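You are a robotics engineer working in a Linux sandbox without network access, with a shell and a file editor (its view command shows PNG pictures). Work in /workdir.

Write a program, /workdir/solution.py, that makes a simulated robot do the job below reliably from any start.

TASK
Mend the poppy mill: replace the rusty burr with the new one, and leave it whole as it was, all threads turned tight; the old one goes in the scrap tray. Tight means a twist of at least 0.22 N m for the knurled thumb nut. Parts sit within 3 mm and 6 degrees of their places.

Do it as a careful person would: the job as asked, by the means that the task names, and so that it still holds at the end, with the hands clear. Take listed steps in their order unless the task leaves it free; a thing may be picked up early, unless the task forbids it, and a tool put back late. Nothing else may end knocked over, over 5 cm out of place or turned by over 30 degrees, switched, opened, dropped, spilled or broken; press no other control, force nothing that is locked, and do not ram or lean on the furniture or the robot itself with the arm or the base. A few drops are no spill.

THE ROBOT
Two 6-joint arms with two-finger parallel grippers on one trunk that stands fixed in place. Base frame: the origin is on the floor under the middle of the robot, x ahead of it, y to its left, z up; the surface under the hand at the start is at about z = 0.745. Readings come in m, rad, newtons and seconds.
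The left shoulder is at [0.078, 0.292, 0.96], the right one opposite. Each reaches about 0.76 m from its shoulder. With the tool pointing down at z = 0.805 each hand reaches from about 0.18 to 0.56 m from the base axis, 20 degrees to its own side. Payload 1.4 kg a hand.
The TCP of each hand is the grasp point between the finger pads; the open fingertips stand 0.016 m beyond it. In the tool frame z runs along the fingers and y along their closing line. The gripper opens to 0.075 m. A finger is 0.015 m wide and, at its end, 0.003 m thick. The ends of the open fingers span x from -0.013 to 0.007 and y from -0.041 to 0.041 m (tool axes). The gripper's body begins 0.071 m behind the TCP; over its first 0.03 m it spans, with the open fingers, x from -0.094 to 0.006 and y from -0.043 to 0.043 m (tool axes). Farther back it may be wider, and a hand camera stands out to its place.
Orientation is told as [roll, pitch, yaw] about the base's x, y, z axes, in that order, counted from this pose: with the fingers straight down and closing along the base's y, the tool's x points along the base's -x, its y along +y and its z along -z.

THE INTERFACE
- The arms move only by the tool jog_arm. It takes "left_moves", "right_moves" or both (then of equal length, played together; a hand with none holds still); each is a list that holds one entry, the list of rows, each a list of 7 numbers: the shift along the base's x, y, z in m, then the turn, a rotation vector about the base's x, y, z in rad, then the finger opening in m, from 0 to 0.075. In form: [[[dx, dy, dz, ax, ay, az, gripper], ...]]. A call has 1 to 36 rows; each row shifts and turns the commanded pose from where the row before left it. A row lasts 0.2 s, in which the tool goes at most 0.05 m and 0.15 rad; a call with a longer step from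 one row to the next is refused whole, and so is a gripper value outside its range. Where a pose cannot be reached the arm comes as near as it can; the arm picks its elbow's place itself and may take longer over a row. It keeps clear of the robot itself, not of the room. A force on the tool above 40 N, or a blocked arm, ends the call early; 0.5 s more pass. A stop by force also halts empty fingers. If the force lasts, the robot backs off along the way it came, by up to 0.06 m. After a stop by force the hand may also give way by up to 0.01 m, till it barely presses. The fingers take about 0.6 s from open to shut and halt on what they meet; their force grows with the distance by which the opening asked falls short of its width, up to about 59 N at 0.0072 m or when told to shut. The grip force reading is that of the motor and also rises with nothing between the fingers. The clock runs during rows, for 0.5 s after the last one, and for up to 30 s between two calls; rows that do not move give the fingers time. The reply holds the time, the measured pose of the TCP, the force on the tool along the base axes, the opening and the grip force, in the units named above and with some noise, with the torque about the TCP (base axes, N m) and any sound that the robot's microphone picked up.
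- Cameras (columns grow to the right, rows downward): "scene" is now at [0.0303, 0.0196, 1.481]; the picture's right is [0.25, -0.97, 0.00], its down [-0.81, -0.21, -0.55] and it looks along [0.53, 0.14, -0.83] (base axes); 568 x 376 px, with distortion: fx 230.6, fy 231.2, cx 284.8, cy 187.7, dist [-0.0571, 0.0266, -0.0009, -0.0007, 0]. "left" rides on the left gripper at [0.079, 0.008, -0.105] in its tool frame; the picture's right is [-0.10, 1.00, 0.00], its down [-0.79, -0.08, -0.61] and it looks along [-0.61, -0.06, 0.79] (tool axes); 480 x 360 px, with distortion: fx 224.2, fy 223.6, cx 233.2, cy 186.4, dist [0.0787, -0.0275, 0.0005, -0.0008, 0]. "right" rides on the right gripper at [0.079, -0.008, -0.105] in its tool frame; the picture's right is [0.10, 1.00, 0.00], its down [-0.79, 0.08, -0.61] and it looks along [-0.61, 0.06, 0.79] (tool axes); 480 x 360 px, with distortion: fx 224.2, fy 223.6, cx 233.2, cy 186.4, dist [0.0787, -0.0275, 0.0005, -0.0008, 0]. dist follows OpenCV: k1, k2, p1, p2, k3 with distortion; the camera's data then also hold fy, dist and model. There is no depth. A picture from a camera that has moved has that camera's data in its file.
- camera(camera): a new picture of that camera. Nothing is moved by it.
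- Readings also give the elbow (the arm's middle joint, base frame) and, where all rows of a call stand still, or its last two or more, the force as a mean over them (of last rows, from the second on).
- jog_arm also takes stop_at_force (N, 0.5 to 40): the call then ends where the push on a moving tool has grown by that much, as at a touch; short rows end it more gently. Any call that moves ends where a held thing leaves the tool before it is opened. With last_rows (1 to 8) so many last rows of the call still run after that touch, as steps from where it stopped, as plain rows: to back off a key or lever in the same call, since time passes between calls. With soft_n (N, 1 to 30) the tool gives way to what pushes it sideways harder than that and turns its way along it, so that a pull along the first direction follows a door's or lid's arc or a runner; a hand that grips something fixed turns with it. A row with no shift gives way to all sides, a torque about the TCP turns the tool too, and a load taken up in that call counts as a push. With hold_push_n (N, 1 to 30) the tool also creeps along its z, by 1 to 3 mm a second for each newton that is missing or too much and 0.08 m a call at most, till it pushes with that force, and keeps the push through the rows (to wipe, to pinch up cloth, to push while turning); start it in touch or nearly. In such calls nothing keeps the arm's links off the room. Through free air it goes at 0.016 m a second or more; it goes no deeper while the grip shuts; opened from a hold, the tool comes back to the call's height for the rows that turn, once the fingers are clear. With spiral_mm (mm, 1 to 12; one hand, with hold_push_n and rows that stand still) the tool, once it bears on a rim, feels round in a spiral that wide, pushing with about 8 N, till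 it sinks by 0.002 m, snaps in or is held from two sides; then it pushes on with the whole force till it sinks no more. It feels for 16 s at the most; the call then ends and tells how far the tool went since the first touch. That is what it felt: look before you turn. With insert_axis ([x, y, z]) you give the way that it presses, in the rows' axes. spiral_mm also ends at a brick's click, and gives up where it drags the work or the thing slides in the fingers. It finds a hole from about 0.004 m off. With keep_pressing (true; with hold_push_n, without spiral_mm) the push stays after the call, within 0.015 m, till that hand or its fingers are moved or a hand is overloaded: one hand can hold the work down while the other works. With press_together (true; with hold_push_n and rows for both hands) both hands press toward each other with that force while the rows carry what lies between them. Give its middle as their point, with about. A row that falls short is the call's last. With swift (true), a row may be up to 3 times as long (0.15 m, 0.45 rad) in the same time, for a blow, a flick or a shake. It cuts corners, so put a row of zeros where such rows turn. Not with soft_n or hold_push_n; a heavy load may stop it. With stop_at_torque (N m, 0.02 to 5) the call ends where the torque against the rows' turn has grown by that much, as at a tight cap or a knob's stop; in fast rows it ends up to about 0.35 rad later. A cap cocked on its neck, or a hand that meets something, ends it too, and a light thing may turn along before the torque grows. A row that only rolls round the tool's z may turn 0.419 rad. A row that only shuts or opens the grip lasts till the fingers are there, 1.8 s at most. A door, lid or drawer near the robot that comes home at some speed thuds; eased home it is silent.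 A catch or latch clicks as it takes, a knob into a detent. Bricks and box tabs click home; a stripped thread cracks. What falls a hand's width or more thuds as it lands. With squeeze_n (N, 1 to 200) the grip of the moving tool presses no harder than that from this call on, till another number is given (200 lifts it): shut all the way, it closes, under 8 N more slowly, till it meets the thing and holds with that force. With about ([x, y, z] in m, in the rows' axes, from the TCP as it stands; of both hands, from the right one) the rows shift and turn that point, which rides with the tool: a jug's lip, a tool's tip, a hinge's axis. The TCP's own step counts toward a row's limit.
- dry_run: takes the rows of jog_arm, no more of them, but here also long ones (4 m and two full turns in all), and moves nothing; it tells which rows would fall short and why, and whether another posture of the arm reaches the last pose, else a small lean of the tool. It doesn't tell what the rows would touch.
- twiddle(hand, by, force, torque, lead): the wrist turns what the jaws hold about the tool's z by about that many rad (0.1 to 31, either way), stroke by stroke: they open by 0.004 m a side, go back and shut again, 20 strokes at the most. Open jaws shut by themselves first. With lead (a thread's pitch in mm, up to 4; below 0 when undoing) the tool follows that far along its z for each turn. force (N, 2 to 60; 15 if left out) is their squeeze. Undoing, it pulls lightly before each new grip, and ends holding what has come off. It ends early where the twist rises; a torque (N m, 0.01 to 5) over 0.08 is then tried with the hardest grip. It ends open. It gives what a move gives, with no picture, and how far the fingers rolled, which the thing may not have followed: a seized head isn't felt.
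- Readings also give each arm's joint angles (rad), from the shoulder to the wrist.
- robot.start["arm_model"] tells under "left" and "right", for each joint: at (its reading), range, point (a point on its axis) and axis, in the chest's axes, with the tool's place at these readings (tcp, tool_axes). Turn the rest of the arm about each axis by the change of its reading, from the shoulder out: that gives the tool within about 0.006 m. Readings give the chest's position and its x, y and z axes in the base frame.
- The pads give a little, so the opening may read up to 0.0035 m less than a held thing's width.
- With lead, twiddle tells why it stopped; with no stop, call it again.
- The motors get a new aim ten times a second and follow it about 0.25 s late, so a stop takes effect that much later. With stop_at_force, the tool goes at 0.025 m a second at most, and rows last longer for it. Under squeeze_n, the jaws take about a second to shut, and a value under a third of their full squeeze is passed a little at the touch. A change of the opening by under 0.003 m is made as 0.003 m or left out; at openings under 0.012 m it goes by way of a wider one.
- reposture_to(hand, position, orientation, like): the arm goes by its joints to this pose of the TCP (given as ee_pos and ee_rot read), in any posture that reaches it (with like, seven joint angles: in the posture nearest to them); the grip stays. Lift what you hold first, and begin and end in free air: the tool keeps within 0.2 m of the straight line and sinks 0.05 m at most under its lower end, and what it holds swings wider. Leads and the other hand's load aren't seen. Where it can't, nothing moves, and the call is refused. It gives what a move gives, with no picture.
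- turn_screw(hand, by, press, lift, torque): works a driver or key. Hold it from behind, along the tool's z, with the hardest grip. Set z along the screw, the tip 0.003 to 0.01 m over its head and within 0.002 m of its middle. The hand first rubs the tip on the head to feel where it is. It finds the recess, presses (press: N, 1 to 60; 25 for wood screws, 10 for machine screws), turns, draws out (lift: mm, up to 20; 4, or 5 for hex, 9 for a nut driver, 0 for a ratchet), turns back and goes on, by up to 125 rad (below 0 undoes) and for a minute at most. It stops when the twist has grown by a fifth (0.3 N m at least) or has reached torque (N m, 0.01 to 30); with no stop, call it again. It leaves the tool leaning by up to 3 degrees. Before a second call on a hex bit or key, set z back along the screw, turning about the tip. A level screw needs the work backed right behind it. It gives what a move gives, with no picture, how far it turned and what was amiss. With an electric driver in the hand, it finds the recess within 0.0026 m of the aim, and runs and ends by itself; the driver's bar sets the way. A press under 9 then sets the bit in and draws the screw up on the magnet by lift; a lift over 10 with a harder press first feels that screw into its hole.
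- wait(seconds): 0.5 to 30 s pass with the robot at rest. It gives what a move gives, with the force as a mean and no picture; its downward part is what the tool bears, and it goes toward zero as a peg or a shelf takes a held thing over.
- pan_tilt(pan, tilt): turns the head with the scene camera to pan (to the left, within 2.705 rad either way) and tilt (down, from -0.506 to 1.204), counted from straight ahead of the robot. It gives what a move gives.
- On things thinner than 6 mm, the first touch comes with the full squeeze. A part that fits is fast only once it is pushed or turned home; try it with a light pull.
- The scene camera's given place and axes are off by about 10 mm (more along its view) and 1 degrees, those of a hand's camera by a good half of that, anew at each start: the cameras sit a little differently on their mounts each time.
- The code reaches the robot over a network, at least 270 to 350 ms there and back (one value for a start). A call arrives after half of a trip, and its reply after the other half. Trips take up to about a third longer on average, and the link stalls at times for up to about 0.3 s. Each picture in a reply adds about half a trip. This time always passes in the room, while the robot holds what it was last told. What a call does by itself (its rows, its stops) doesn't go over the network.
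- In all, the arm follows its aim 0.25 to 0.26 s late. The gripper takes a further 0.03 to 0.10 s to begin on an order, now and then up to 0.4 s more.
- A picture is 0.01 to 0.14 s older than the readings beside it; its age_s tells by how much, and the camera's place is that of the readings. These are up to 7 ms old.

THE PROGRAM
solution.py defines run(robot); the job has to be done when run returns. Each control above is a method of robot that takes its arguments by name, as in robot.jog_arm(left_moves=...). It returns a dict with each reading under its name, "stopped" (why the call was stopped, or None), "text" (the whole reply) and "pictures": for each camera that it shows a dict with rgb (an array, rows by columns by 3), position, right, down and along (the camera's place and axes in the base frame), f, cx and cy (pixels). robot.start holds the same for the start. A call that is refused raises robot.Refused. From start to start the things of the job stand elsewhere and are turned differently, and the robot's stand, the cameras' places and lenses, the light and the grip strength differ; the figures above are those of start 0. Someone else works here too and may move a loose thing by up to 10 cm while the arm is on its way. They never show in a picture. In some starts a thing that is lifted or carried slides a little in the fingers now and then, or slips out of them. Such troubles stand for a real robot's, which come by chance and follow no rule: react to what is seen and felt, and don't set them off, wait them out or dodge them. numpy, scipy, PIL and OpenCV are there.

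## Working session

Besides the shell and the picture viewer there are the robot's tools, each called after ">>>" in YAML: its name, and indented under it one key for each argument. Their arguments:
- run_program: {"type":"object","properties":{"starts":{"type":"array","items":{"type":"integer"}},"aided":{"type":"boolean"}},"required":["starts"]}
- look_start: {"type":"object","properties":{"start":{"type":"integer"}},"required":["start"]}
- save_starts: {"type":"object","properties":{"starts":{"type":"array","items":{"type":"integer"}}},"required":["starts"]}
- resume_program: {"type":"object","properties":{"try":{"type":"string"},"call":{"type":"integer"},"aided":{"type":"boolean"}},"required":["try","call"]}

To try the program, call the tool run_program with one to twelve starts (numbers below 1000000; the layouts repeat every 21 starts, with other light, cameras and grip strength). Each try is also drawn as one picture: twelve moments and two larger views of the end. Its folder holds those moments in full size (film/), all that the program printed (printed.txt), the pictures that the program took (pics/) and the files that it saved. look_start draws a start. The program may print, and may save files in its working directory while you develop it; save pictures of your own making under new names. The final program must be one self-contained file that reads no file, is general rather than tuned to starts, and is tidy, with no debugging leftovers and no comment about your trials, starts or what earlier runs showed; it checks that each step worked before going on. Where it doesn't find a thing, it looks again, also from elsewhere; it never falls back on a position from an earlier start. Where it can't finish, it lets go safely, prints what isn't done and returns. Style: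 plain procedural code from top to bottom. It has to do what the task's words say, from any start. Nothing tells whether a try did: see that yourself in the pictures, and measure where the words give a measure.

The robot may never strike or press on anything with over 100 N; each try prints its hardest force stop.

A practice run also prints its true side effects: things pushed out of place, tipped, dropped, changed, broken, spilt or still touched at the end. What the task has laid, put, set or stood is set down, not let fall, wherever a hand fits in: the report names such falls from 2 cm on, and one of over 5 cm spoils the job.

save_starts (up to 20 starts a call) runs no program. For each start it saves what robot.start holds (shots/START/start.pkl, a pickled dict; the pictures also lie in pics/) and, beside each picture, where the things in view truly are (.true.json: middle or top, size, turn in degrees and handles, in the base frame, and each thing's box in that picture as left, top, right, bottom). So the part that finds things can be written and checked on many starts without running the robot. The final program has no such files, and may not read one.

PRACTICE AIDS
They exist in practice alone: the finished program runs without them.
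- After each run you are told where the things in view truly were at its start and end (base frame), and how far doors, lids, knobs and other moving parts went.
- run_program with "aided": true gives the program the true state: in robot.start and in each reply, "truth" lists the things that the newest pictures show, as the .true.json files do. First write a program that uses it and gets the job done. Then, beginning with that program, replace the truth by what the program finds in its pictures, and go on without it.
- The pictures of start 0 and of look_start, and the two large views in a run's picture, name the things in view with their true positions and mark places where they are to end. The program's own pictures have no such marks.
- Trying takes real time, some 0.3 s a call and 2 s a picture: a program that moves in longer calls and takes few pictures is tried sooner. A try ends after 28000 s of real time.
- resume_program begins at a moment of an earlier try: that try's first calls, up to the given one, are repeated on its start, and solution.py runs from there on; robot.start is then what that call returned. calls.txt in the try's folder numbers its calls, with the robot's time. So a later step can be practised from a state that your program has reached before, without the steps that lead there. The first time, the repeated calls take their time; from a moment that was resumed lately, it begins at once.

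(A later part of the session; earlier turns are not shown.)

```bash
cd /workdir; cat src/a_base.py
```

```text
"""Mends the poppy mill.

The left hand takes the mill apart, parks the parts on the table and builds it up again with the
new burr. The right hand takes the rusty burr to the scrap tray.

The arms are soft and their readings are off, so every picture of the mill also corrects a model
of the arm that took it. Heights are counted from the table top, and the place of a hand is its
grip point, just behind the finger tips.
"""
from types import SimpleNamespace

import cv2
import numpy as np
from numpy.linalg import inv, norm, solve
from scipy.spatial.transform import Rotation

MM = 0.001
DEG = np.pi / 180
UP = np.array([0.0, 0.0, 1.0])
TABLE = 0.745

# The arms. The joints give like springs, and friction keeps them short of their aim.
JOINTS = [0, 1, 3, 4, 5, 6]
SHOULDER, ELBOW = np.eye(6)[1:3]
STIFFNESS = np.array([80.0, 80.0, 80.0, 10.0, 10.0, 10.0])
FRICTION = np.array([0.008, 0.021, 0.019, 0.014, 0.011, 0.009])
LAG = np.array([0.0, 0.0, 0.0, 0.09, 0.09, 0.09])
LEAST_MOVE = np.array([0.0015, 0.003, 0.004, 0.003, 0.003, 0.003])
LOAD_SAG = np.array([0.0, 0.003, 0.003, 0.008, 0.008, 0.0])
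ELBOW_RANGE = 0.6, 2.6
STAND_FRONT = 0.156
STAND_TOP = 0.135
SHOULDER_FRONT = 0.075
SHOULDER_RADIUS = 0.05

# Errors of an arm's readings: joint zeros, sag under the reach and under the hand's own weight,
# place of the base, seat of the hand, and a remainder that holds only near one posture.
USUAL_ERRORS = np.r_[np.zeros(6), 0, 0.07, 0, 0.08, 0.04, 0, 0, 0.05, 0.06, 0.03, 0, 0, np.zeros(15)]
ERROR_SPREAD = np.r_[[0.035] * 6, [0.04] * 12, 0.015, 0.015, 0.005, [0.001] * 3, [0.008] * 3,
                     [0.0007] * 3, [0.004] * 3]
REMAINDER = slice(27, 33)

# The hand, in tool axes from the grip point. A finger's outline is given from its pad.
DOWN = np.diag([-1.0, 1.0, -1.0])
GRIP_POINT = np.array([0.0, 0.0, 10.0]) * MM
HAND_MASS = np.array([-40.0, 0.0, -120.0]) * MM
WIDE_OPEN = 0.075
LOWEST_GRIP = 0.0105
LEAN_FORTH, LEAN_BACK = 44 * DEG, -37 * DEG
FINGER = np.array([[-55.9, 2.4, -52.1], [-34.5, 1.0, -27.4], [-15.2, 0.1, -4.0], [-4.8, 0.0, 6.0], [6.0, 0.0, 6.0],
                   [6.0, 2.6, 6.0], [7.3, 6.5, -22.0], [7.8, 15.5, -45.0], [8.1, 20.6, -58.0]]) * MM
FINGER_ROOT = np.array([[9.0, 27.0, -70.0], [9.0, 27.0, -85.0], [-75.0, 3.0, -76.0]]) * MM
RAIL = np.array([[9.0, -70.0, -68.0], [9.0, 70.0, -68.0], [9.0, 70.0, -110.0], [9.0, -70.0, -110.0]]) * MM
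BODY = np.r_[np.mgrid[-100:12:7j, -75:75:9j, -66:-65].reshape(3, -1).T,
             np.mgrid[54:104:3j, -28:28:3j, -140:-90:3j].reshape(3, -1).T] * MM

# The mill.
AXLE_TOP = 0.152
AXLE_RADIUS = 0.004
PIN = 0.006
PITCH = 0.00125
FREE_TURNS = 6.0
NUT_GRIP = 0.0105
TWIST = 0.43
BOARD_FLOOR = 0.006
TRAY_FLOOR = 0.004
RUST_ON_RED = np.float32([3, -2, 0])
GLARE = np.float32([0, -3, 0])
DARK_INSIDE = np.full(3, 0.58)

world = SimpleNamespace()


class Trouble(Exception):
    """A step did not work."""


# ---------------------------------------------------------------- geometry

def turn(vector):
    return cv2.Rodrigues(np.asarray(vector, float))[0]


def turn_of(R):
    return Rotation.from_matrix(R).as_rotvec()


def axes_of(vectors):
    u, _, v = np.linalg.svd(np.array(vectors, float).T)
    return u @ v


def wrap(angle, period=2 * np.pi):
    return (angle + period / 2) % period - period / 2


def attitude(yaw, lean):
    """Tool axes. With a positive lean the fingers point forward, away from the hand's camera."""
    return turn(yaw * UP) @ turn([0, -lean, 0]) @ DOWN


def yaw_of(R):
    return np.arctan2(-R[0, 1], R[1, 1])


def heading(yaw):
    return np.array([np.cos(yaw), np.sin(yaw), 0.0])


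def circle(count, power=2):
    """Points round a unit circle, or with a high power round a square with blunt corners."""
    angles = np.arange(count) * 2 * np.pi / count
    points = np.c_[np.cos(angles), np.sin(angles), np.zeros(count)]
    return points / norm(points, power, axis=1)[:, None]


def subdivide(corners, count):
    """Evenly spread points on each stretch between corners, and the way the line runs at each."""
    steps = np.diff(corners, axis=0)
    shares = (np.arange(count)[:, None] + 0.5) / count
    return (corners[:-1, None] + shares * steps[:, None]).reshape(-1, 3), np.repeat(steps, count, axis=0)


def both_fingers(points, opening):
    points = points + [0, opening / 2, 0]
    return np.r_[points, points * [1, -1, 1]]


# ---------------------------------------------------------------- the things of the job

def make_thing(name, bands, hue, seat=0, grip=0, width=0, bore=None, marks=None, extras=(), power=2, weight=0, tilts=()):
    """Sizes in mm, weight in N. A band is a cone (low radius, low z, high radius, high z) and an extra is one
    that stands out along the thing's x. The bore is a radius and the z of its mouth. The hue weighs log
    colours to tell the table from the thing. Fallen over, it can rest at the tilts, in degrees."""
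    return SimpleNamespace(name=name, bands=np.array(bands) * MM, hue=np.array(hue, np.float32), seat=seat * MM,
                           grip=grip * MM, width=width * MM, bore=bore and np.array(bore) * MM, marks=marks, power=power,
                           extras=[(np.array([x, 0, 0]) * MM, np.array(band) * MM) for x, band in extras],
                           weight=weight, tilts=np.array(tilts) * DEG, p=None, R=np.eye(3), doubt=0.0, place="table",
                           holder=None)


def rings(centres, radius, z):
    """Small level circles along a thing's x, as points and tangents."""
    unit = circle(12)
    points = np.concatenate([unit * radius + [x, 0, z] for x in centres]) * MM
    return points, np.tile(np.cross(UP, unit), (len(centres), 1))


def crank_marks():
    sides = [subdivide(np.array([[18.0, y, 45.0], [56.0, y, 45.0]]) * MM, 10) for y in (-7.0, 7.0)]
    return tuple(np.concatenate(column) for column in zip(*sides, rings([70], 11.5, 78), rings([70], 12, 58)))


def make_things():
    crank = [(x, (9, 40, 9, 46)) for x in (22, 34, 46, 58)] + [(70, (13, 44, 13, 80))]
    burr = dict(bands=[(27, 0, 27, 12)], seat=42, grip=11.5, width=54, bore=(4.5, 12), marks=rings([-16, 16], 2.7, 12),
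                weight=2.6)
    world.foot = make_thing("mill", [(67.3, 7.2, 67.9, 29.2)], (3, -3, 0),
                            marks=rings([-16, 16], 2, 49))
    world.old = make_thing("rusty burr", hue=(-3, 4, 0), **burr)
    world.new = make_thing("new burr", hue=(0, 0, -3), **burr)
    world.runner = make_thing("runner", [(27, 0, 27, 14)], (3, 0, -1.5), 54, 14, 54, (4.5, 14), rings([-16, 16], 2, 20),
                              weight=3.0)
    world.hopper = make_thing("hopper", [(24, 0, 24, 8), (24, 8, 29.1, 36.3), (15.5, 36.3, 15.5, 48)], (1, -3, 4),
                              68, 25, 57, (4.4, 46.4), crank_marks(), extras=crank, weight=5.0, tilts=[34])
    world.collar = make_thing("collar", [(12, 0, 12, 12)], (0, 0, -4), 116, 12, 24, (5, 12), weight=0.3, tilts=[90])
    world.nut = make_thing("nut", [(17.8, 4, 17.8, 14)], (0, -2, 3), 128, 12, 35, (4, 14), weight=0.8, tilts=[90])
    world.cap = make_thing("cap", [(8.8, 0, 8.4, 15.5)], (2, 0, 0), 143, 12.5, 18, tilts=[85, 125])
    world.tray = make_thing("scrap tray", [(55.5, 4, 55, 21.5)], (-2, 2, 0), power=12)
    world.stack = [world.old, world.runner, world.hopper, world.collar, world.nut, world.cap]
    world.things = [world.foot, world.tray, world.new] + world.stack
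    for part in world.stack:
        part.place = "mill"
    world.crank_yaw = None
    world.board = None
    world.cap_fast = True


def mill_shape():
    """The foot with the parts that are on it and what shows of the axle, as one thing."""
    bands = list(world.foot.bands) + [np.array([18, 29.2, 18, 42]) * MM]
    extras = []
    for part in world.stack:
        lift = np.array([0, part.p[2], 0, part.p[2]])
        bands += list(part.bands + lift)
        extras += [(part.R @ middle, band + lift) for middle, band in part.extras if world.crank_yaw is not None]
    if bands[-1][3] < AXLE_TOP:
        bands.append([AXLE_RADIUS, bands[-1][3], AXLE_RADIUS, AXLE_TOP - 0.4 * MM])
    return SimpleNamespace(bands=np.array(bands), extras=extras, p=world.foot.p, R=np.eye(3), bore=None, power=2)


def move_mill(p):
    world.foot.p = np.array([p[0], p[1], 0.0])
    for part in world.stack:
        part.p = world.foot.p + (part.seat if part.p is None else part.p[2]) * UP


def loose_seat(part):
    """The height at which a part rests when it is only laid on the mill."""
    return part.seat + FREE_TURNS * PITCH * (part is world.nut)


def in_tray(thing):
    return thing is world.old and np.abs((thing.p - world.tray.p) @ world.tray.R)[:2].max() < 0.027


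def cones(thing):
    """The middle of each cone of a thing in its own axes, with the cone's band."""
    return [(np.zeros(3), band) for band in thing.bands] + thing.extras


def cone_points(middle, band, power=2):
    unit = circle(24, power)
    return middle + np.r_[unit * band[0] + band[1] * UP, unit * band[2] + band[3] * UP]


def resting(part, spot, yaw, tilt):
    """The pose of a part that lies on the table with its top tilted toward a yaw."""
    R = turn(yaw * UP) @ turn([0, tilt, 0])
    points = cone_points(np.zeros(3), part.bands[0]) @ R.T
    return np.r_[(spot - points.mean(0))[:2], -points[:, 2].min() if tilt else 0.0], R


def is_upright(part):
    return part.R[2, 2] > 0.95


def grip_of(part):
    """Where the fingers take a part as it lies on the table."""
    p = part.p + part.grip * part.R[:, 2]
    return np.r_[p[:2], max(p[2], LOWEST_GRIP)]


# ---------------------------------------------------------------- model of an arm

def make_arm(start, name, side):
    model = start["arm_model"][name]
    origin = np.array(start["chest position"]) - TABLE * UP
    axis = np.array(model["axis"])[JOINTS]
    low, high = np.array(model["range"])[JOINTS].T
    low[2], high[2] = ELBOW_RANGE
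    return SimpleNamespace(name=name, side=side, at=np.array(model["at"])[JOINTS], low=low, high=high,
                           point=np.array(model["point"])[JOINTS] + origin, axis=axis / norm(axis, axis=1)[:, None],
                           tcp=np.array(model["tcp"]) + origin, tool=axes_of(model["tool_axes"]),
                           errors=USUAL_ERRORS.copy(), doubt=np.diag(ERROR_SPREAD ** 2),
                           friction=FRICTION.copy(), bias=np.zeros(6), opening=WIDE_OPEN,
                           part=None, load=0.0, checked_at=None)


def forward(arm, q):
    """Pose and Jacobian of the TCP as the robot reckons them."""
    R, shift, axes, points = np.eye(3), np.zeros(3), [], []
    for axis, point, angle in zip(arm.axis, arm.point, q - arm.at):
        axes.append(R @ axis)
        points.append(R @ point + shift)
        R = R @ turn(axis * angle)
        shift = points[-1] - R @ point
    p = R @ arm.tcp + shift
    return p, R @ arm.tool, np.c_[np.cross(axes, p - np.array(points)), axes].T


def sag_loads(arm, q):
    _, R, J = forward(arm, q)
    return -J[2], J[3:].T @ np.cross(UP, R @ HAND_MASS)


def true_pose(arm, q):
    """Pose and Jacobian of the grip point, with the arm's known errors taken out."""
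    errors = arm.errors
    reach, wrist = sag_loads(arm, q)
    p, R, J = forward(arm, q + errors[0:6] + (errors[6:12] + LOAD_SAG * arm.load) * reach + errors[12:18] * wrist)
    lever = R @ (GRIP_POINT + errors[21:24])
    J[:3] += np.cross(J[3:].T, lever).T
    return p + lever + errors[18:21] + errors[27:30], turn(errors[30:33]) @ R @ turn(errors[24:27]), J


def error_slopes(arm):
    """How the hand's shift and turn depend on each of the arm's errors."""
    _, R, J = true_pose(arm, arm.q)
    reach, wrist = sag_loads(arm, arm.q)
    return np.c_[J, J * reach, J * wrist, np.eye(6, 3), np.kron(np.eye(2), R), np.eye(6)]


def bearing(arm, p):
    return np.arctan2(p[1] - arm.point[0, 1], p[0] - arm.point[0, 0])


def joints_for(arm, p, R, q=None):
    """Joint readings that truly give a pose, and the angle by which they stay within their ranges."""
    if q is None:
        out = bearing(arm, p)
        q = np.array([-arm.side * out, 0.6, 1.6, 1.0, 1.57, arm.side * wrap(yaw_of(R) - out)])
    for _ in range(20):
        p_now, R_now, J = true_pose(arm, q)
        miss = np.r_[p - p_now, turn_of(R @ R_now.T)]
        if np.abs(miss).max() < 5e-5:
            return q, min((q - arm.low).min(), (arm.high - q).min())
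        step = solve(J.T @ J + 1e-5 * np.eye(6), J.T @ miss)
        q = q + step * min(1.0, 0.4 / np.abs(step).max())
    return q, -1.0


def set_joints(arm, q):
    arm.q = q
    arm.p, arm.R, _ = true_pose(arm, q)
    if arm.part:
        arm.part.p, arm.part.R = arm.p + arm.R @ arm.hold_p, arm.R @ arm.hold_R


def read(reply):
    """Take over the readings. The tool's pose is read more finely than the joints, so both count."""
    weights = np.repeat([10.0, 1.0], 3)
    for arm in (world.left, world.right):
        q = np.array(reply[arm.name + "_joint angles"])[JOINTS]
        p, R, J = forward(arm, q)
        R_read = Rotation.from_euler("xyz", reply[arm.name + "_ee_rot"]).as_matrix() @ DOWN
        miss = np.r_[reply[arm.name + "_ee_pos"] - TABLE * UP - p, turn_of(R_read @ R.T)] * weights
        J = J * weights[:, None]
        set_joints(arm, q + solve(J.T @ J + np.eye(6), J.T @ miss))
        arm.width = reply[arm.name + "_width"]
    heard = str(reply.get("heard"))
    world.cap_fast = "snap" in heard or (world.cap_fast and "pop" not in heard)


# ---------------------------------------------------------------- motion

def send(arm, commands, **options):
    """Play joint commands, one a row."""
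    commands = np.clip(commands, arm.low - 0.15 * ELBOW + 0.01, arm.high + 0.05 * ELBOW - 0.01)
    p, R, _ = forward(arm, arm.command)
    rows = []
    for q in commands:
        p_next, R_next, _ = forward(arm, q)
        step = np.r_[p_next - p, turn_of(R_next @ R.T)].round(7)
        count = int(max(norm(step[:3]) / 0.049, norm(step[3:]) / 0.148) / (3 if options.get("swift") else 1)) + 1
        rows += [(step / count).tolist() + [float(arm.opening)]] * count
        p, R = p_next, R_next
    arm.command = commands[-1]
    for begin in range(0, len(rows), 36):
        reply = world.robot.jog_arm(**{arm.name + "_moves": [rows[begin:begin + 36]]}, **options)
        read(reply)
        stopped = reply["stopped"] or "out of reach" in reply["text"]
        if stopped:
            world.body_margin += 0.008 * ("robot's body" in reply["text"])
            read(world.robot.wait(seconds=1.0))
            arm.command = arm.q
            break
    if arm.part and arm.width < arm.part.width - 0.006:
        part, arm.part, arm.load = arm.part, None, 0.0
        part.place = "lost"
        raise Trouble(f"the {part.name} slipped out of the fingers")
    if stopped:
        raise Trouble(f"the {arm.name} arm was stopped")


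def aim_for(arm, q, push=0.0):
    """The aim that holds the arm in a posture while it bears its load and pushes down with a force."""
    weight = arm.part.weight if arm.part else 0.0
    return q + arm.bias + (weight - push) * forward(arm, q)[2][2] / STIFFNESS


def drive(arm, path, push=0.0, free=True, **options):
    """Follow a joint path, each joint led by its friction, and end by pushing down with a force.
    Moves through free air also teach how much lead each joint needs. Gives the way each joint last went."""
    start = anchor = arm.q
    padded = np.vstack([start, path, path[-1]])
    way, commands = np.zeros(6), []
    for behind, q, ahead in zip(padded, path, padded[2:]):
        moved = np.abs(q - anchor) > LEAST_MOVE
        way, anchor = np.where(moved, np.sign(q - anchor), way), np.where(moved, q, anchor)
        commands.append(aim_for(arm, q) + arm.friction * way + LAG * (ahead - behind) / 0.4)
    commands.append(aim_for(arm, path[-1], push) + arm.friction * way)
    arm.load = arm.part.weight if arm.part and push <= 0 else 0.0
    send(arm, commands, **options)
    if free and not push:
        short = np.clip(path[-1] - arm.q, -0.01, 0.01) * (np.abs(arm.q - start) > 0.02)
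        arm.bias = arm.bias + 0.3 * short
        arm.friction = np.clip(arm.friction + 0.2 * short * way, 0.5 * FRICTION, 2 * FRICTION)
    return way


def creep(arm, change, last_way):
    """Move joints by small amounts. One that goes on the way it last went needs no new lead."""
    way = np.sign(change)
    fresh = aim_for(arm, arm.q) + change + 0.7 * arm.friction * way
    send(arm, [np.where(way * last_way > 0, arm.command + 0.9 * change, fresh)])
    return way


def rock(arm, push):
    """Work a held part along the axle: rock the wrist while pushing."""
    angles = np.arange(12) * np.pi / 4
    sway = np.c_[np.zeros((12, 3)), np.cos(angles), np.sin(angles), np.sin(1.5 * angles)]
    send(arm, aim_for(arm, arm.q, push) + sway * (arm.friction + 0.025))


def settle(arm):
    """After a stop the robot's aim is only roughly known. Shaken ever less, the joints come to rest on it."""
    sway = np.repeat(np.r_[np.linspace(2.5, 0.7, 8) * (-1) ** np.arange(8), 0], 2)
    send(arm, arm.command + sway[:, None] * FRICTION)
    arm.command, arm.bias = arm.q, np.zeros(6)


def press(arm, push):
    """Push down, with the arm eased each time to where the held part leads it, till it sinks no more."""
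    for _ in range(6):
        height = arm.p[2]
        drive(arm, [arm.q], push=push)
        if arm.p[2] > height - MM:
            return


def pace(arm, path, step, swing=0.25):
    """Spread a joint path over rows of at most that step and swing, with a soft start and end."""
    poses = [forward(arm, q) for q in path]
    lengths = np.cumsum([0] + [max(norm(b[0] - a[0]) / step, norm(turn_of(b[1] @ a[1].T)) / swing, 1e-9)
                               for a, b in zip(poses, poses[1:])])
    count = int(1.5 * lengths[-1]) + 1
    times = np.arange(1, count + 1) / count
    reached = (times - np.sin(2 * np.pi * times) / (4 * np.pi)) * lengths[-1]
    return [np.array([np.interp(length, lengths, column) for column in np.transpose(path)]) for length in reached]


def line(arm, p, R):
    """Joint path that takes the hand straight to a pose."""
    swing = turn_of(R @ arm.R.T)
    count = int(max(norm(p - arm.p) / 0.02, norm(swing) / 0.1)) + 1
    path = [arm.q]
    for share in np.arange(1, count + 1) / count:
        q, room = joints_for(arm, arm.p + share * (p - arm.p), turn(share * swing) @ arm.R, path[-1])
        if room < -0.05:
            raise Trouble(f"the {arm.name} hand cannot reach")
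        path.append(q)
    return path


def column(arm, q, top):
    """Joint path straight up from a posture to a height, or as far as the arm reaches."""
    p, R, _ = true_pose(arm, q)
    path = [q]
    while p[2] < top - MM:
        p = p + min(0.008, top - p[2]) * UP
        q, room = joints_for(arm, p, R, q)
        if room < 0.015:
            break
        path.append(q)
    return path


def go(arm, p, R, step=0.04, **options):
    return drive(arm, pace(arm, line(arm, p, R), step, 0.13), **options)


def travel(arm, p, R):
    """Go up, across above everything on the table, and down to a pose. An empty hand opens wide."""
    arm.opening = 0.0 if arm.part else WIDE_OPEN
    goal, room = joints_for(arm, p, R)
    if room < 0:
        raise Trouble(f"the {arm.name} hand cannot reach")
    top = AXLE_TOP + 0.028 + (arm.part.grip if arm.part else 0.012)
    rise, sink = column(arm, arm.q, top), column(arm, goal, top)[::-1]
    legs = [leg for leg in (rise, np.linspace(rise[-1], sink[0], 12), sink) if len(leg) > 1]
    drive(arm, [q for leg in legs for q in pace(arm, leg, 0.06)], swift=True)


def nudge(arm, p, tolerance, leeway=1.2 * MM):
    """Close in on a point with the wrist while friction holds the other joints. The shoulder helps
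    where the height is off by more than the leeway."""
    way, R = np.zeros(6), arm.R
    for _ in range(6):
        miss = p - arm.p
        level = abs(miss[2]) < leeway
        if (level and norm(miss[:2]) < tolerance) or norm(turn_of(arm.R @ R.T)) > 2.5 * DEG:
            return
        J = true_pose(arm, arm.q)[2][:3]
        change = np.zeros(6)
        if level:
            change[3:5] = solve(J[:2, 3:5], miss[:2])
        else:
            change[[1, 3, 4]] = solve(J[:, [1, 3, 4]], miss)
        way = creep(arm, change * (np.abs(change) * norm(J, axis=0) > 0.6 * tolerance), way)


def dip(arm, depth, push=0.0):
    """Lower or raise the hand by the shoulder alone, which keeps it closest to its spot."""
    change = -depth / true_pose(arm, arm.q)[2][2, 1] * SHOULDER
    drive(arm, pace(arm, [arm.q, arm.q + change], 0.004), push=push, free=False)


def go_exactly(arm, p, R, tolerance, step=0.04):
    way = go(arm, p, R, step)
    for _ in range(3):
        if norm(p - arm.p) < 0.004 and norm(turn_of(R @ arm.R.T)) < 0.02:
            break
        change = joints_for(arm, p, R, arm.q)[0] - arm.q
        way = creep(arm, change * (np.abs(change) > LEAST_MOVE), way)
    nudge(arm, p, tolerance)


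def reach_down(arm, p, R, overshoot):
    """Line the hand up a little above a point, with the finger tips clear of the table, and sink to it.
    A hand that sinks past it by more than the overshoot is raised again. Tells whether the way was free."""
    arc = true_pose(arm, joints_for(arm, p, R, arm.q)[0])[2][:3, 1]
    go_exactly(arm, p + 0.005 * arc / arc[2], R, 1.5 * MM, step=0.02)
    way = np.zeros(6)
    for number in range(6):
        if number > 1 and arm.p[2] > p[2] + 0.006:
            return False
        if not -overshoot < arm.p[2] - p[2] < MM:
            way = creep(arm, (p[2] - arm.p[2]) / arc[2] * SHOULDER, way)
    return True


def set_fingers(arm, opening):
    """Work the fingers, with the arm relaxed where it stands."""
    arm.opening = min(opening, WIDE_OPEN)
    send(arm, [arm.q + arm.bias])
```

```bash
cd /workdir; cat src/b_vision.py
```

```text
# ---------------------------------------------------------------- pictures

def make_view(picture):
    rgb = picture["rgb"].astype(np.float32)
    return SimpleNamespace(rgb=rgb, logs=np.log(rgb + 12), mask=np.zeros(rgb.shape[:2], np.uint8),
                           focus=np.array([picture["f"], picture.get("fy", picture["f"])]),
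                           centre=np.array([picture["cx"], picture["cy"]]), dist=picture.get("dist", np.zeros(5)),
                           p=picture["position"] - TABLE * UP,
                           R=axes_of([picture["right"], picture["down"], picture["along"]]))


def pixels(view, points):
    local = (points - view.p) @ view.R
    x, y = np.moveaxis(local[..., :2] / np.maximum(local[..., 2:], MM), -1, 0)
    k1, k2, p1, p2, k3 = view.dist
    r2 = np.minimum(x * x + y * y, 2.2)
    scale = 1 + r2 * (k1 + r2 * (k2 + r2 * k3))
    bent = np.stack([x * scale + 2 * p1 * x * y + p2 * (r2 + 2 * x * x),
                     y * scale + p1 * (r2 + 2 * y * y) + 2 * p2 * x * y], -1)
    return bent * view.focus + view.centre


def sample(image, uv):
    flat = uv.reshape(len(uv), -1, 2).astype(np.float32)
    values = cv2.remap(image, flat, None, cv2.INTER_LINEAR, borderMode=cv2.BORDER_REPLICATE)
    return values.reshape(uv.shape[:-1] + image.shape[2:])


def covered_by(mask, uv):
    """The mask's value at these pixels; all outside the picture counts as fully covered."""
    u, v = np.moveaxis(np.round(uv).astype(int), -1, 0)
    height, width = mask.shape
    inside = (u > 2) & (v > 2) & (u < width - 3) & (v < height - 3)
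    return np.where(inside, mask[v * inside, u * inside], 255)


def paint(mask, view, points, value=255, convex=True):
    if ((points - view.p) @ view.R[:, 2]).min() > 0.002:
        corners = np.round(np.clip(pixels(view, points), -3000, 3000)).astype(np.int32)
        corners = cv2.convexHull(corners) if convex else corners
        cv2.fillPoly(mask, [corners], value)
        cv2.polylines(mask, [corners], True, value, 5)


def altered(original, **changes):
    return SimpleNamespace(**{**vars(original), **changes})


def best_of(results):
    return max(results, key=lambda result: result[0])


def masked(view, things):
    """The view with these things blanked out."""
    result = altered(view, mask=view.mask.copy())
    for thing in things:
        for middle, band in cones(thing):
            paint(result.mask, view, thing.p + cone_points(middle, band, thing.power) @ thing.R.T)
    return result


def only(view, thing):
    """The view with all known things but one blanked out."""
    return masked(view, [mill_shape() if other is world.foot else other for other in world.things
                         if other is not thing and other.place in ("table", "hand")
                         and not (other is world.tray and in_tray(thing))])


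def look_from_head():
    return make_view(world.robot.camera(camera="scene")["pictures"]["scene"])


def place_view(arm, view):
    view.p, view.R = arm.p + arm.R @ arm.camera_p, arm.R @ arm.camera_R


def look(arm):
    """A picture of the hand's camera with the hand blanked out. The wrist may have crept on since
    the last reading; the camera's stated axes tell by how much."""
    view = make_view(world.robot.camera(camera=arm.name)["pictures"][arm.name])
    _, R, J = forward(arm, arm.q)
    set_joints(arm, arm.q + np.r_[0, 0, 0, solve(J[3:, 3:], turn_of(view.R @ arm.stated_camera_R.T @ R.T))])
    place_view(arm, view)
    finger = subdivide(np.r_[FINGER, FINGER_ROOT, FINGER[:1]], 8)[0]
    for shape in np.split(both_fingers(finger, arm.width), 2) + [subdivide(np.r_[RAIL, RAIL[:1]], 12)[0]]:
        paint(view.mask, view, arm.p + shape @ arm.R.T, convex=False)
    return view


# ---------------------------------------------------------------- fitting outlines

def trace(view, points, tangents, outward, pivot):
    """Edge points in a picture: pixel, outward normal, and how the pixel moves with a shift of the
    points and a turn about the pivot."""
    uv = pixels(view, points)
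    moves = np.stack([pixels(view, points + 1e-5 * axis) - uv for axis in np.eye(3)], -1) / 1e-5
    along = np.einsum("nij,nj->ni", moves, tangents)
    normal = along[:, ::-1] * [1, -1] / (norm(along, axis=1)[:, None] + 1e-12)
    normal *= np.where(np.einsum("ni,nij,nj->n", normal, moves, outward) < 0, -1, 1)[:, None]
    return SimpleNamespace(points=points, uv=uv, normal=normal, tint=np.zeros((len(uv), 3)),
                           slope=np.concatenate([moves, np.cross((points - pivot)[:, None], moves)], -1))


def select(edges, chosen):
    return SimpleNamespace(**{name: values[chosen] for name, values in vars(edges).items()})


def outline(view, thing, change=np.zeros(6)):
    """The edges of a thing that show in a view, after a change of its pose (shift and turn).
    Each has the number of its band; those within the thing's silhouette are flagged as inner."""
    p, R = thing.p + change[:3], turn(change[3:]) @ thing.R
    eye = (view.p - p) @ R
    open_top = thing.bore is not None and eye[2] > thing.bore[1]
    cover, pieces = np.zeros_like(view.mask), []
    for level, (r0, z0, r1, z1) in enumerate(thing.bands):
        unit = circle(int(np.clip(r1 / (0.55 * MM), 36, 96)), thing.power)
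        low, high, tangent = unit * r0 + z0 * UP, unit * r1 + z1 * UP, np.roll(unit, -1, 0) - np.roll(unit, 1, 0)
        paint(cover, view, p + np.r_[low, high] @ R.T, level)
        facing = (np.cross(tangent, high - low) * (eye - low)).sum(1)
        near = facing > 0
        walls = np.flatnonzero(near != np.roll(near, 1))
        walls -= np.abs(facing[walls - 1]) < np.abs(facing[walls])
        low_rim, high_rim = near == (eye[2] > z0), near != (eye[2] > z1)
        if level == 0 or r0 > thing.bands[level - 1, 2] + MM or z0 > thing.bands[level - 1, 3] + MM:
            pieces.append((low[low_rim], tangent[low_rim], level, False))
        pieces.append((high[high_rim], tangent[high_rim], level, False))
        pieces += [(*subdivide(np.array([low[i], high[i]]), int((z1 - z0) / (3 * MM))), level, False) for i in walls]
        if open_top and not (thing.bands[level + 1:, 0] > r1 - MM).any():
            pieces.append((high[near], tangent[near], level, True))
    for middle, band in thing.extras:
        paint(cover, view, p + cone_points(middle, band) @ R.T, int(np.searchsorted(thing.bands[:, 3], band[1])))
    if open_top:
        pieces.append((circle(12) * thing.bore[0] + thing.bore[1] * UP, np.cross(UP, circle(12)), level, True))
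    points, tangents = (np.concatenate([piece[i] for piece in pieces]) for i in (0, 1))
    edges = trace(view, p + points @ R.T, tangents @ R.T, (points - thing.bands[0, 1::2].mean() * UP) @ R.T, p)
    edges.level, edges.inner = (np.concatenate([[piece[i]] * len(piece[0]) for piece in pieces]) for i in (2, 3))
    edges.inner = edges.inner > 0
    edges.shown = covered_by(np.maximum(cover, view.mask), edges.uv) <= edges.level
    return edges


def edge_strength(steps, tint):
    """A step in colour counts along the edge's tint, or by its size where the edge has none."""
    return np.where(tint.any(-1), np.maximum((steps * tint).sum(-1), 0), norm(steps, axis=-1))


def find_edges(view, edges, window):
    """How far along its normal the best edge lies from each point, and how strong that edge is."""
    offsets = np.arange(-window - 1.5, window + 1.6, 0.5)
    beside = np.array([-1.0, 0.0, 1.0])[:, None] * (edges.normal[:, ::-1] * [-1, 1])[:, None, None]
    across = offsets[:, None, None] * edges.normal[:, None, None]
    profile = sample(view.rgb, edges.uv[:, None, None] + across + beside).mean(2)
    strength, offsets = edge_strength(profile[:, 4:] - profile[:, :-4], edges.tint[:, None]), offsets[3:-3]
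    before, here, after = strength[:, :-2], strength[:, 1:-1], strength[:, 2:]
    score = ((here >= before) & (here > after)) * here * np.exp(-0.5 * (offsets / window) ** 2)
    best = np.arange(len(score)), score.argmax(1)
    bend = np.minimum(before[best] - 2 * here[best] + after[best], -1e-6)
    return offsets[best[1]] + 0.25 * (before[best] - after[best]) / bend, here[best] * (score[best] > 0)


def refine(view, edges_at, doubt, change, windows):
    """Draw edges onto those of the picture. Gives the change of pose, the doubt left in it, and
    the share of the edges that the picture bears out."""
    doubt_left, share = doubt, 0.0
    for window in windows:
        edges = edges_at(change)
        if len(edges.uv) < 8:
            return change, doubt, 0.0
        offset, strength = find_edges(view, edges, window)
        slope = np.einsum("ni,nij->nj", edges.normal, edges.slope)
        found = strength > np.where(edges.tint.any(1), 8, 14)
        offset = np.where(found, offset, 0) + slope @ change
        for _ in range(4):
            miss = offset - slope @ change
            weights = found / (1 + (4 * miss / window) ** 2) / 0.5 ** 2
            doubt_left = inv(inv(doubt) + slope.T @ (weights[:, None] * slope))
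            change = doubt_left @ slope.T @ (weights * offset)
        share = np.mean(found & (np.abs(offset - slope @ change) < 1))
    return change, doubt_left, share


def scatter(view, edges, doubt):
    """The change of pose, among many within the doubt, that puts most points on edges."""
    random = np.random.default_rng(0)
    root, best = np.linalg.cholesky(doubt), np.zeros(6)
    for spread, gap in ((1.3, 2.0), (0.5, 1.5), (0.2, 1.0)) if len(edges.uv) else ():
        trials = best + spread * np.r_[np.zeros((1, 6)), random.normal(size=(700, 6))]
        uv = edges.uv + np.einsum("nij,tj->tni", edges.slope, trials @ root.T)
        steps = sample(view.rgb, uv + gap * edges.normal) - sample(view.rgb, uv - gap * edges.normal)
        score = np.tanh(edge_strength(steps, edges.tint) / 60).mean(1) - 0.003 * (trials ** 2).sum(1)
        best = trials[score.argmax()]
    return root @ best


def fit(view, thing, doubt, tint=0.0):
    """Fit a thing whose pose is nearly known. Gives the share of edges seen, with place and axes."""
    def edges_at(change):
        edges = outline(view, thing, change)
        edges.tint[:] = tint
        return select(edges, edges.shown)

    change, _, share = refine(view, edges_at, doubt, scatter(view, edges_at(np.zeros(6)), doubt), (3, 2, 2))
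    return share, thing.p + change[:3], turn(change[3:]) @ thing.R


def sweep(view, thing, reach):
    """Slide a thing's silhouette over the table, within a reach in x and y.
    Gives the best score, which is at most 1, with its place and axes."""
    pixel = norm(thing.p - view.p) / view.focus[0]
    gap = max(1.5, 0.14 * thing.bands[:, 2].max() / pixel)
    xs, ys = (np.linspace(-r, r, 2 * int(r / (0.7 * gap * pixel)) + 3) for r in np.ones(2) * reach)
    tone = cv2.GaussianBlur(view.logs @ thing.hue, (0, 0), gap / 3)
    best = -1.0, thing.p, thing.R
    for yaw in np.arange(0, 90, 90 if thing.power == 2 else 10) * DEG:
        edges = outline(view, thing, np.r_[0, 0, 0, yaw * UP])
        edges = select(edges, ~edges.inner & (edges.level < 2))
        for x in xs:
            shifts = np.c_[np.full(len(ys), x), ys, np.zeros(len(ys))]
            uv = pixels(view, edges.points + shifts[:, None])
            contrast = sample(tone, uv + gap * edges.normal) - sample(tone, uv - gap * edges.normal)
            shown = covered_by(view.mask, uv) == 0
            score = (np.tanh(np.maximum(contrast, -0.3)) * shown).sum(1) / np.maximum(shown.sum(1), 0.55 * len(edges.uv))
            if score.max() > best[0]:
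                best = score.max(), thing.p + shifts[score.argmax()], turn(yaw * UP) @ thing.R
    return best


def measure_yaw(view, thing, span):
    """Turn a thing about its axis, by up to the span, to where its marks lie on edges.
    Gives how well they stand out there, or 0 if they do not."""
    points, tangents = thing.marks
    angles = np.arange(-np.pi, np.pi, DEG)
    scores = []
    for angle in angles:
        R = thing.R @ turn(angle * UP)
        edges = trace(view, thing.p + points @ R.T, tangents @ R.T, points, thing.p)
        steps = sample(view.rgb, edges.uv + edges.normal) - sample(view.rgb, edges.uv - edges.normal)
        shown = covered_by(view.mask, edges.uv) == 0
        scores.append((np.tanh(norm(steps, axis=1) / 70) * shown).sum() / max(shown.sum(), 0.5 * len(shown)))
    scores = np.array(scores) - np.median(scores)
    best = np.where(np.abs(angles) <= span, scores, -1).argmax()
    if scores[best] < 0.12:
        return 0.0
    around = np.arange(-6, 7)
    weights = np.maximum(scores[(best + around) % len(scores)] - 0.6 * scores[best], 0)
    thing.R = thing.R @ turn((angles[best] + np.average(around, weights=weights) * DEG) * UP)
    return scores[best]


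# ---------------------------------------------------------------- what the pictures tell

def calibrate_camera(arm):
    """Find how the hand's camera truly sits by the outline of the open fingers."""
    view = look(arm)
    view.p, view.R = arm.camera_p, arm.camera_R
    points, tangents = (values[3:] for values in subdivide(FINGER, 6))
    points, tangents = both_fingers(points, arm.width), np.r_[tangents, tangents * [1, -1, 1]]

    def edges_at(change):
        moved = view.p + change[:3] + (points - view.p) @ turn(change[3:]).T
        edges = trace(view, moved, tangents, tangents, view.p)
        along = pixels(view, moved + 0.01 * tangents) - edges.uv
        edges.normal = along[:, ::-1] * [1, -1] * np.sign(points[:, 1:2]) / norm(along, axis=1)[:, None]
        edges.tint[:] = DARK_INSIDE
        return edges

    edges = edges_at(np.zeros(6))
    tone = cv2.GaussianBlur(view.logs.mean(2), (0, 0), 2.0)
    shifts = np.mgrid[-16:17, -10:11, -18:19:2].reshape(3, -1).T * MM @ view.R.T
    uv = pixels(view, points + shifts[:, None])
    score = np.clip(sample(tone, uv + edges.normal) - sample(tone, uv - edges.normal), -0.05, 0.15).mean(1)
    doubt = np.diag(np.repeat([0.01, 0.008], 3) ** 2)
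    change, _, share = refine(view, edges_at, doubt, np.r_[shifts[score.argmax()], 0, 0, 0], (5, 3, 2, 2))
    if share > 0.6:
        back = turn(-change[3:])
        arm.camera_p, arm.camera_R = arm.camera_p - back @ change[:3], back @ arm.camera_R
    return share > 0.6


def forget_remainder(arm):
    """What was learnt of the arm's errors near one posture fades as the arm leaves that posture."""
    fade = np.ones(len(arm.errors))
    fade[REMAINDER] = 0.0 if arm.checked_at is None else np.exp(-norm(arm.q - arm.checked_at) / 0.6)
    arm.errors = arm.errors * fade
    arm.doubt = arm.doubt * np.outer(fade, fade) + np.diag((1 - fade ** 2) * (ERROR_SPREAD * (2.5 if arm.part else 1)) ** 2)
    set_joints(arm, arm.q)


def fit_upright(view, thing, shape, doubt, rough, rough_doubt):
    """Fit a thing from a rough start. The foot and the tray have strong edges within their outline,
    so where the fit is poor it is tried again from one that goes by their hue alone."""
    plain = thing in (world.foot, world.tray)

    def edges_at(change, levels=99):
        edges = outline(view, shape, change)
        edges.tint[edges.level == 0] = plain * thing.hue / norm(thing.hue)
        return select(edges, edges.shown & (edges.level < levels) & ((edges.level != 1) | (not plain)))

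    def fit_from(start, doubt_left, *_):
        return refine(view, edges_at, doubt, start + scatter(view, edges_at(start), 2 * doubt_left), (3, 2, 2))

    fits, rim = [fit_from(rough, rough_doubt)], edges_at(rough, 1)
    if plain and len(rim.uv) and fits[0][2] < 0.9:
        tone = view.logs @ thing.hue
        tone = np.clip(tone - np.median(sample(tone, rim.uv + 12 * rim.normal)), -0.9, 0)
        for image in (view.rgb, tone[..., None] * 30 * thing.hue):
            fits.append(fit_from(*refine(altered(view, rgb=image), lambda change: edges_at(change, 1), doubt, rough, (10, 5, 3))))
    return max(fits, key=lambda result: result[2])


def on_board(view, thing):
    """Whether a thing is seen against the blue of the spares board rather than against wood."""
    edges = outline(view, thing)
    edges = select(edges, edges.shown & ~edges.inner)
    return len(edges.uv) > 0 and np.percentile(sample(view.logs, edges.uv + 4 * edges.normal) @ [1, 0, -1], 30) < -0.03


def sight(arm, view, thing, reach=0.0):
    """Find a thing that stands on the table, where it was or within a reach of that. The fit
    corrects both the thing's place and the arm's errors. Tells whether the thing was seen."""
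    forget_remainder(arm)
    place_view(arm, view)
    clear = only(view, thing)
    slopes = -error_slopes(arm)
    slopes[:3] += np.cross(slopes[3:].T, thing.p - arm.p).T
    arm_doubt = slopes @ arm.doubt @ slopes.T
    span = reach + 3 * np.sqrt(arm_doubt[0, 0] + arm_doubt[1, 1] + thing.doubt ** 2) + 0.004
    hues = [RUST_ON_RED] if in_tray(thing) else [thing.hue] + [GLARE] * (thing is world.nut)
    score, p, R = best_of(sweep(clear, altered(thing, hue=hue), span) for hue in hues)
    if score < (0.35 if norm(p - thing.p) < 0.012 else 0.55):
        return False
    if thing is world.new and on_board(clear, altered(thing, p=p)) != (thing.p[2] > 0):
        thing.p = np.r_[thing.p[:2], BOARD_FLOOR - thing.p[2]]
        _, p, R = sweep(clear, thing, span + 0.01)

    across = np.c_[np.linalg.svd([p - view.p])[2][1:], np.zeros((2, 3))]
    offset, blur = across[:, :3] @ (p - thing.p), (0.1 * thing.bands[0, 0] + 0.7 * MM) ** 2 * np.eye(2)
    own = np.diag(np.square([thing.doubt, thing.doubt, 0.1 * thing.doubt, 0, 0, 5 * DEG * (thing.power > 2)]) + 1e-10)
    if reach and offset @ solve(across @ (arm_doubt + own) @ across.T + blur, offset) > 16:
        own[0, 0] = own[1, 1] = reach ** 2
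    doubt = arm_doubt + own
    gain = doubt @ across.T @ inv(across @ doubt @ across.T + blur)
    shape = mill_shape() if thing is world.foot else altered(thing, R=R)
    change, doubt_left, share = fit_upright(clear, thing, shape, doubt, gain @ offset, doubt - gain @ across @ doubt)
    if share < 0.55 or change @ solve(doubt, change) > 60:
        return False

    gain = arm.doubt @ slopes.T @ inv(doubt)
    arm.errors = arm.errors + gain @ change
    arm.doubt = arm.doubt - gain @ (doubt - doubt_left) @ gain.T
    arm.checked_at = arm.q
    set_joints(arm, arm.q)
    place_view(arm, view)
    moved = own @ solve(doubt, change)
    thing.p, thing.R, thing.doubt = thing.p + moved[:3] * [1, 1, 0], turn(moved[5] * UP) @ R, min(thing.doubt, 3 * MM)
    move_mill(world.foot.p)
    return True


def sight_tipped(view, part, reach):
    """Whether a part is seen fallen over, within a reach of where it was. Which end of a part on its side
    is the top cannot be seen, so that end is taken for it which points more the way the top did."""
    clear = only(view, part)
    doubt = np.diag(np.square([5 * MM, 5 * MM, MM, DEG, DEG, 8 * DEG]))

    def fit_resting(shape, yaw, tilt):
        p, R = resting(part, part.p, yaw, tilt)
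        score, p, _ = sweep(clear, altered(shape, p=p, R=R), reach)
        share, place, R = fit(clear, altered(shape, p=p, R=R), doubt) if score > 0.5 else (0.0, p, R)
        return share, np.r_[place[:2], p[2]], resting(part, p, yaw_of(R), tilt)[1]

    fits = [fit_resting(part, yaw_of(part.R) + extra * DEG, tilt) for tilt in part.tilts
            for extra in range(-170, 180, 20) if abs(extra) <= 90 or abs(np.cos(tilt)) > 0.2]
    share, p, R = best_of(fits)
    if share < max(0.62, fit_resting(altered(part, extras=[]), 0.0, 0.0)[0] + 0.06):
        return False
    part.p, part.R, part.doubt = p, R, 5 * MM
    return True


def shows_bore(view, part):
    """Whether a part's upper face has the dark ring of a bore in it."""
    within, without = (sample(view.logs, pixels(view, part.p + circle(24) * radius + part.bands[-1, 3] * UP)).mean(-1)
                       for radius in (3.3 * MM, 5.6 * MM))
    return np.percentile(within - without, 25) < -0.3


def sight_held(arm, view):
    """Measure how the held part sits between the fingers. A new place is taken only if it explains
    the picture better, a new tilt only if much better. The crank's weight can swing the hopper far
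    round. Tells whether the part was seen."""
    part = arm.part
    closing, axis = arm.R[:, 1], part.R[:, 2]
    axes = np.kron(np.eye(2), np.c_[np.cross(closing, axis), closing, axis])
    roll = 1.5 if part.extras else 0.1

    def fit_within(shift, tilt, swing=0.0):
        spread = np.r_[np.array([shift, min(shift, 0.6 + roll / 2), shift / 2]) * MM, np.array([min(tilt, roll), tilt, 0.1]) * DEG]
        R = part.R @ turn([0, swing * DEG, 0])
        swung = altered(part, p=part.p + part.bands[:2, 3].max() * (axis - R[:, 2]), R=R)
        return fit(view, swung, axes @ np.diag(spread ** 2) @ axes.T, DARK_INSIDE * (part is world.cap))

    share, p, R = fit_within(2.5, roll)
    unmoved = fit_within(0.02, 0.02)[0] if arm.hold_share else -1.0
    if unmoved > max(arm.hold_share - 0.15, share - 0.08):
        return True
    if share < max(0.72 if part.extras else 0.55, arm.hold_share - 0.2):
        others = [fit_within(7.0, 6.0, swing) for swing in ((0, 15, 30, 45, 60) if part.extras else (0,))]
        share, p, R = best_of([(share, p, R)] + [other for other in others if other[0] > share + 0.15])
    if share < max(0.55, arm.hold_share - 0.25, unmoved + (0.3 if part is world.cap else 0.08)):
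        return False
    arm.hold_p, arm.hold_R, arm.hold_share = arm.R.T @ (p - arm.p), arm.R.T @ R, share
    set_joints(arm, arm.q)
    return True
```

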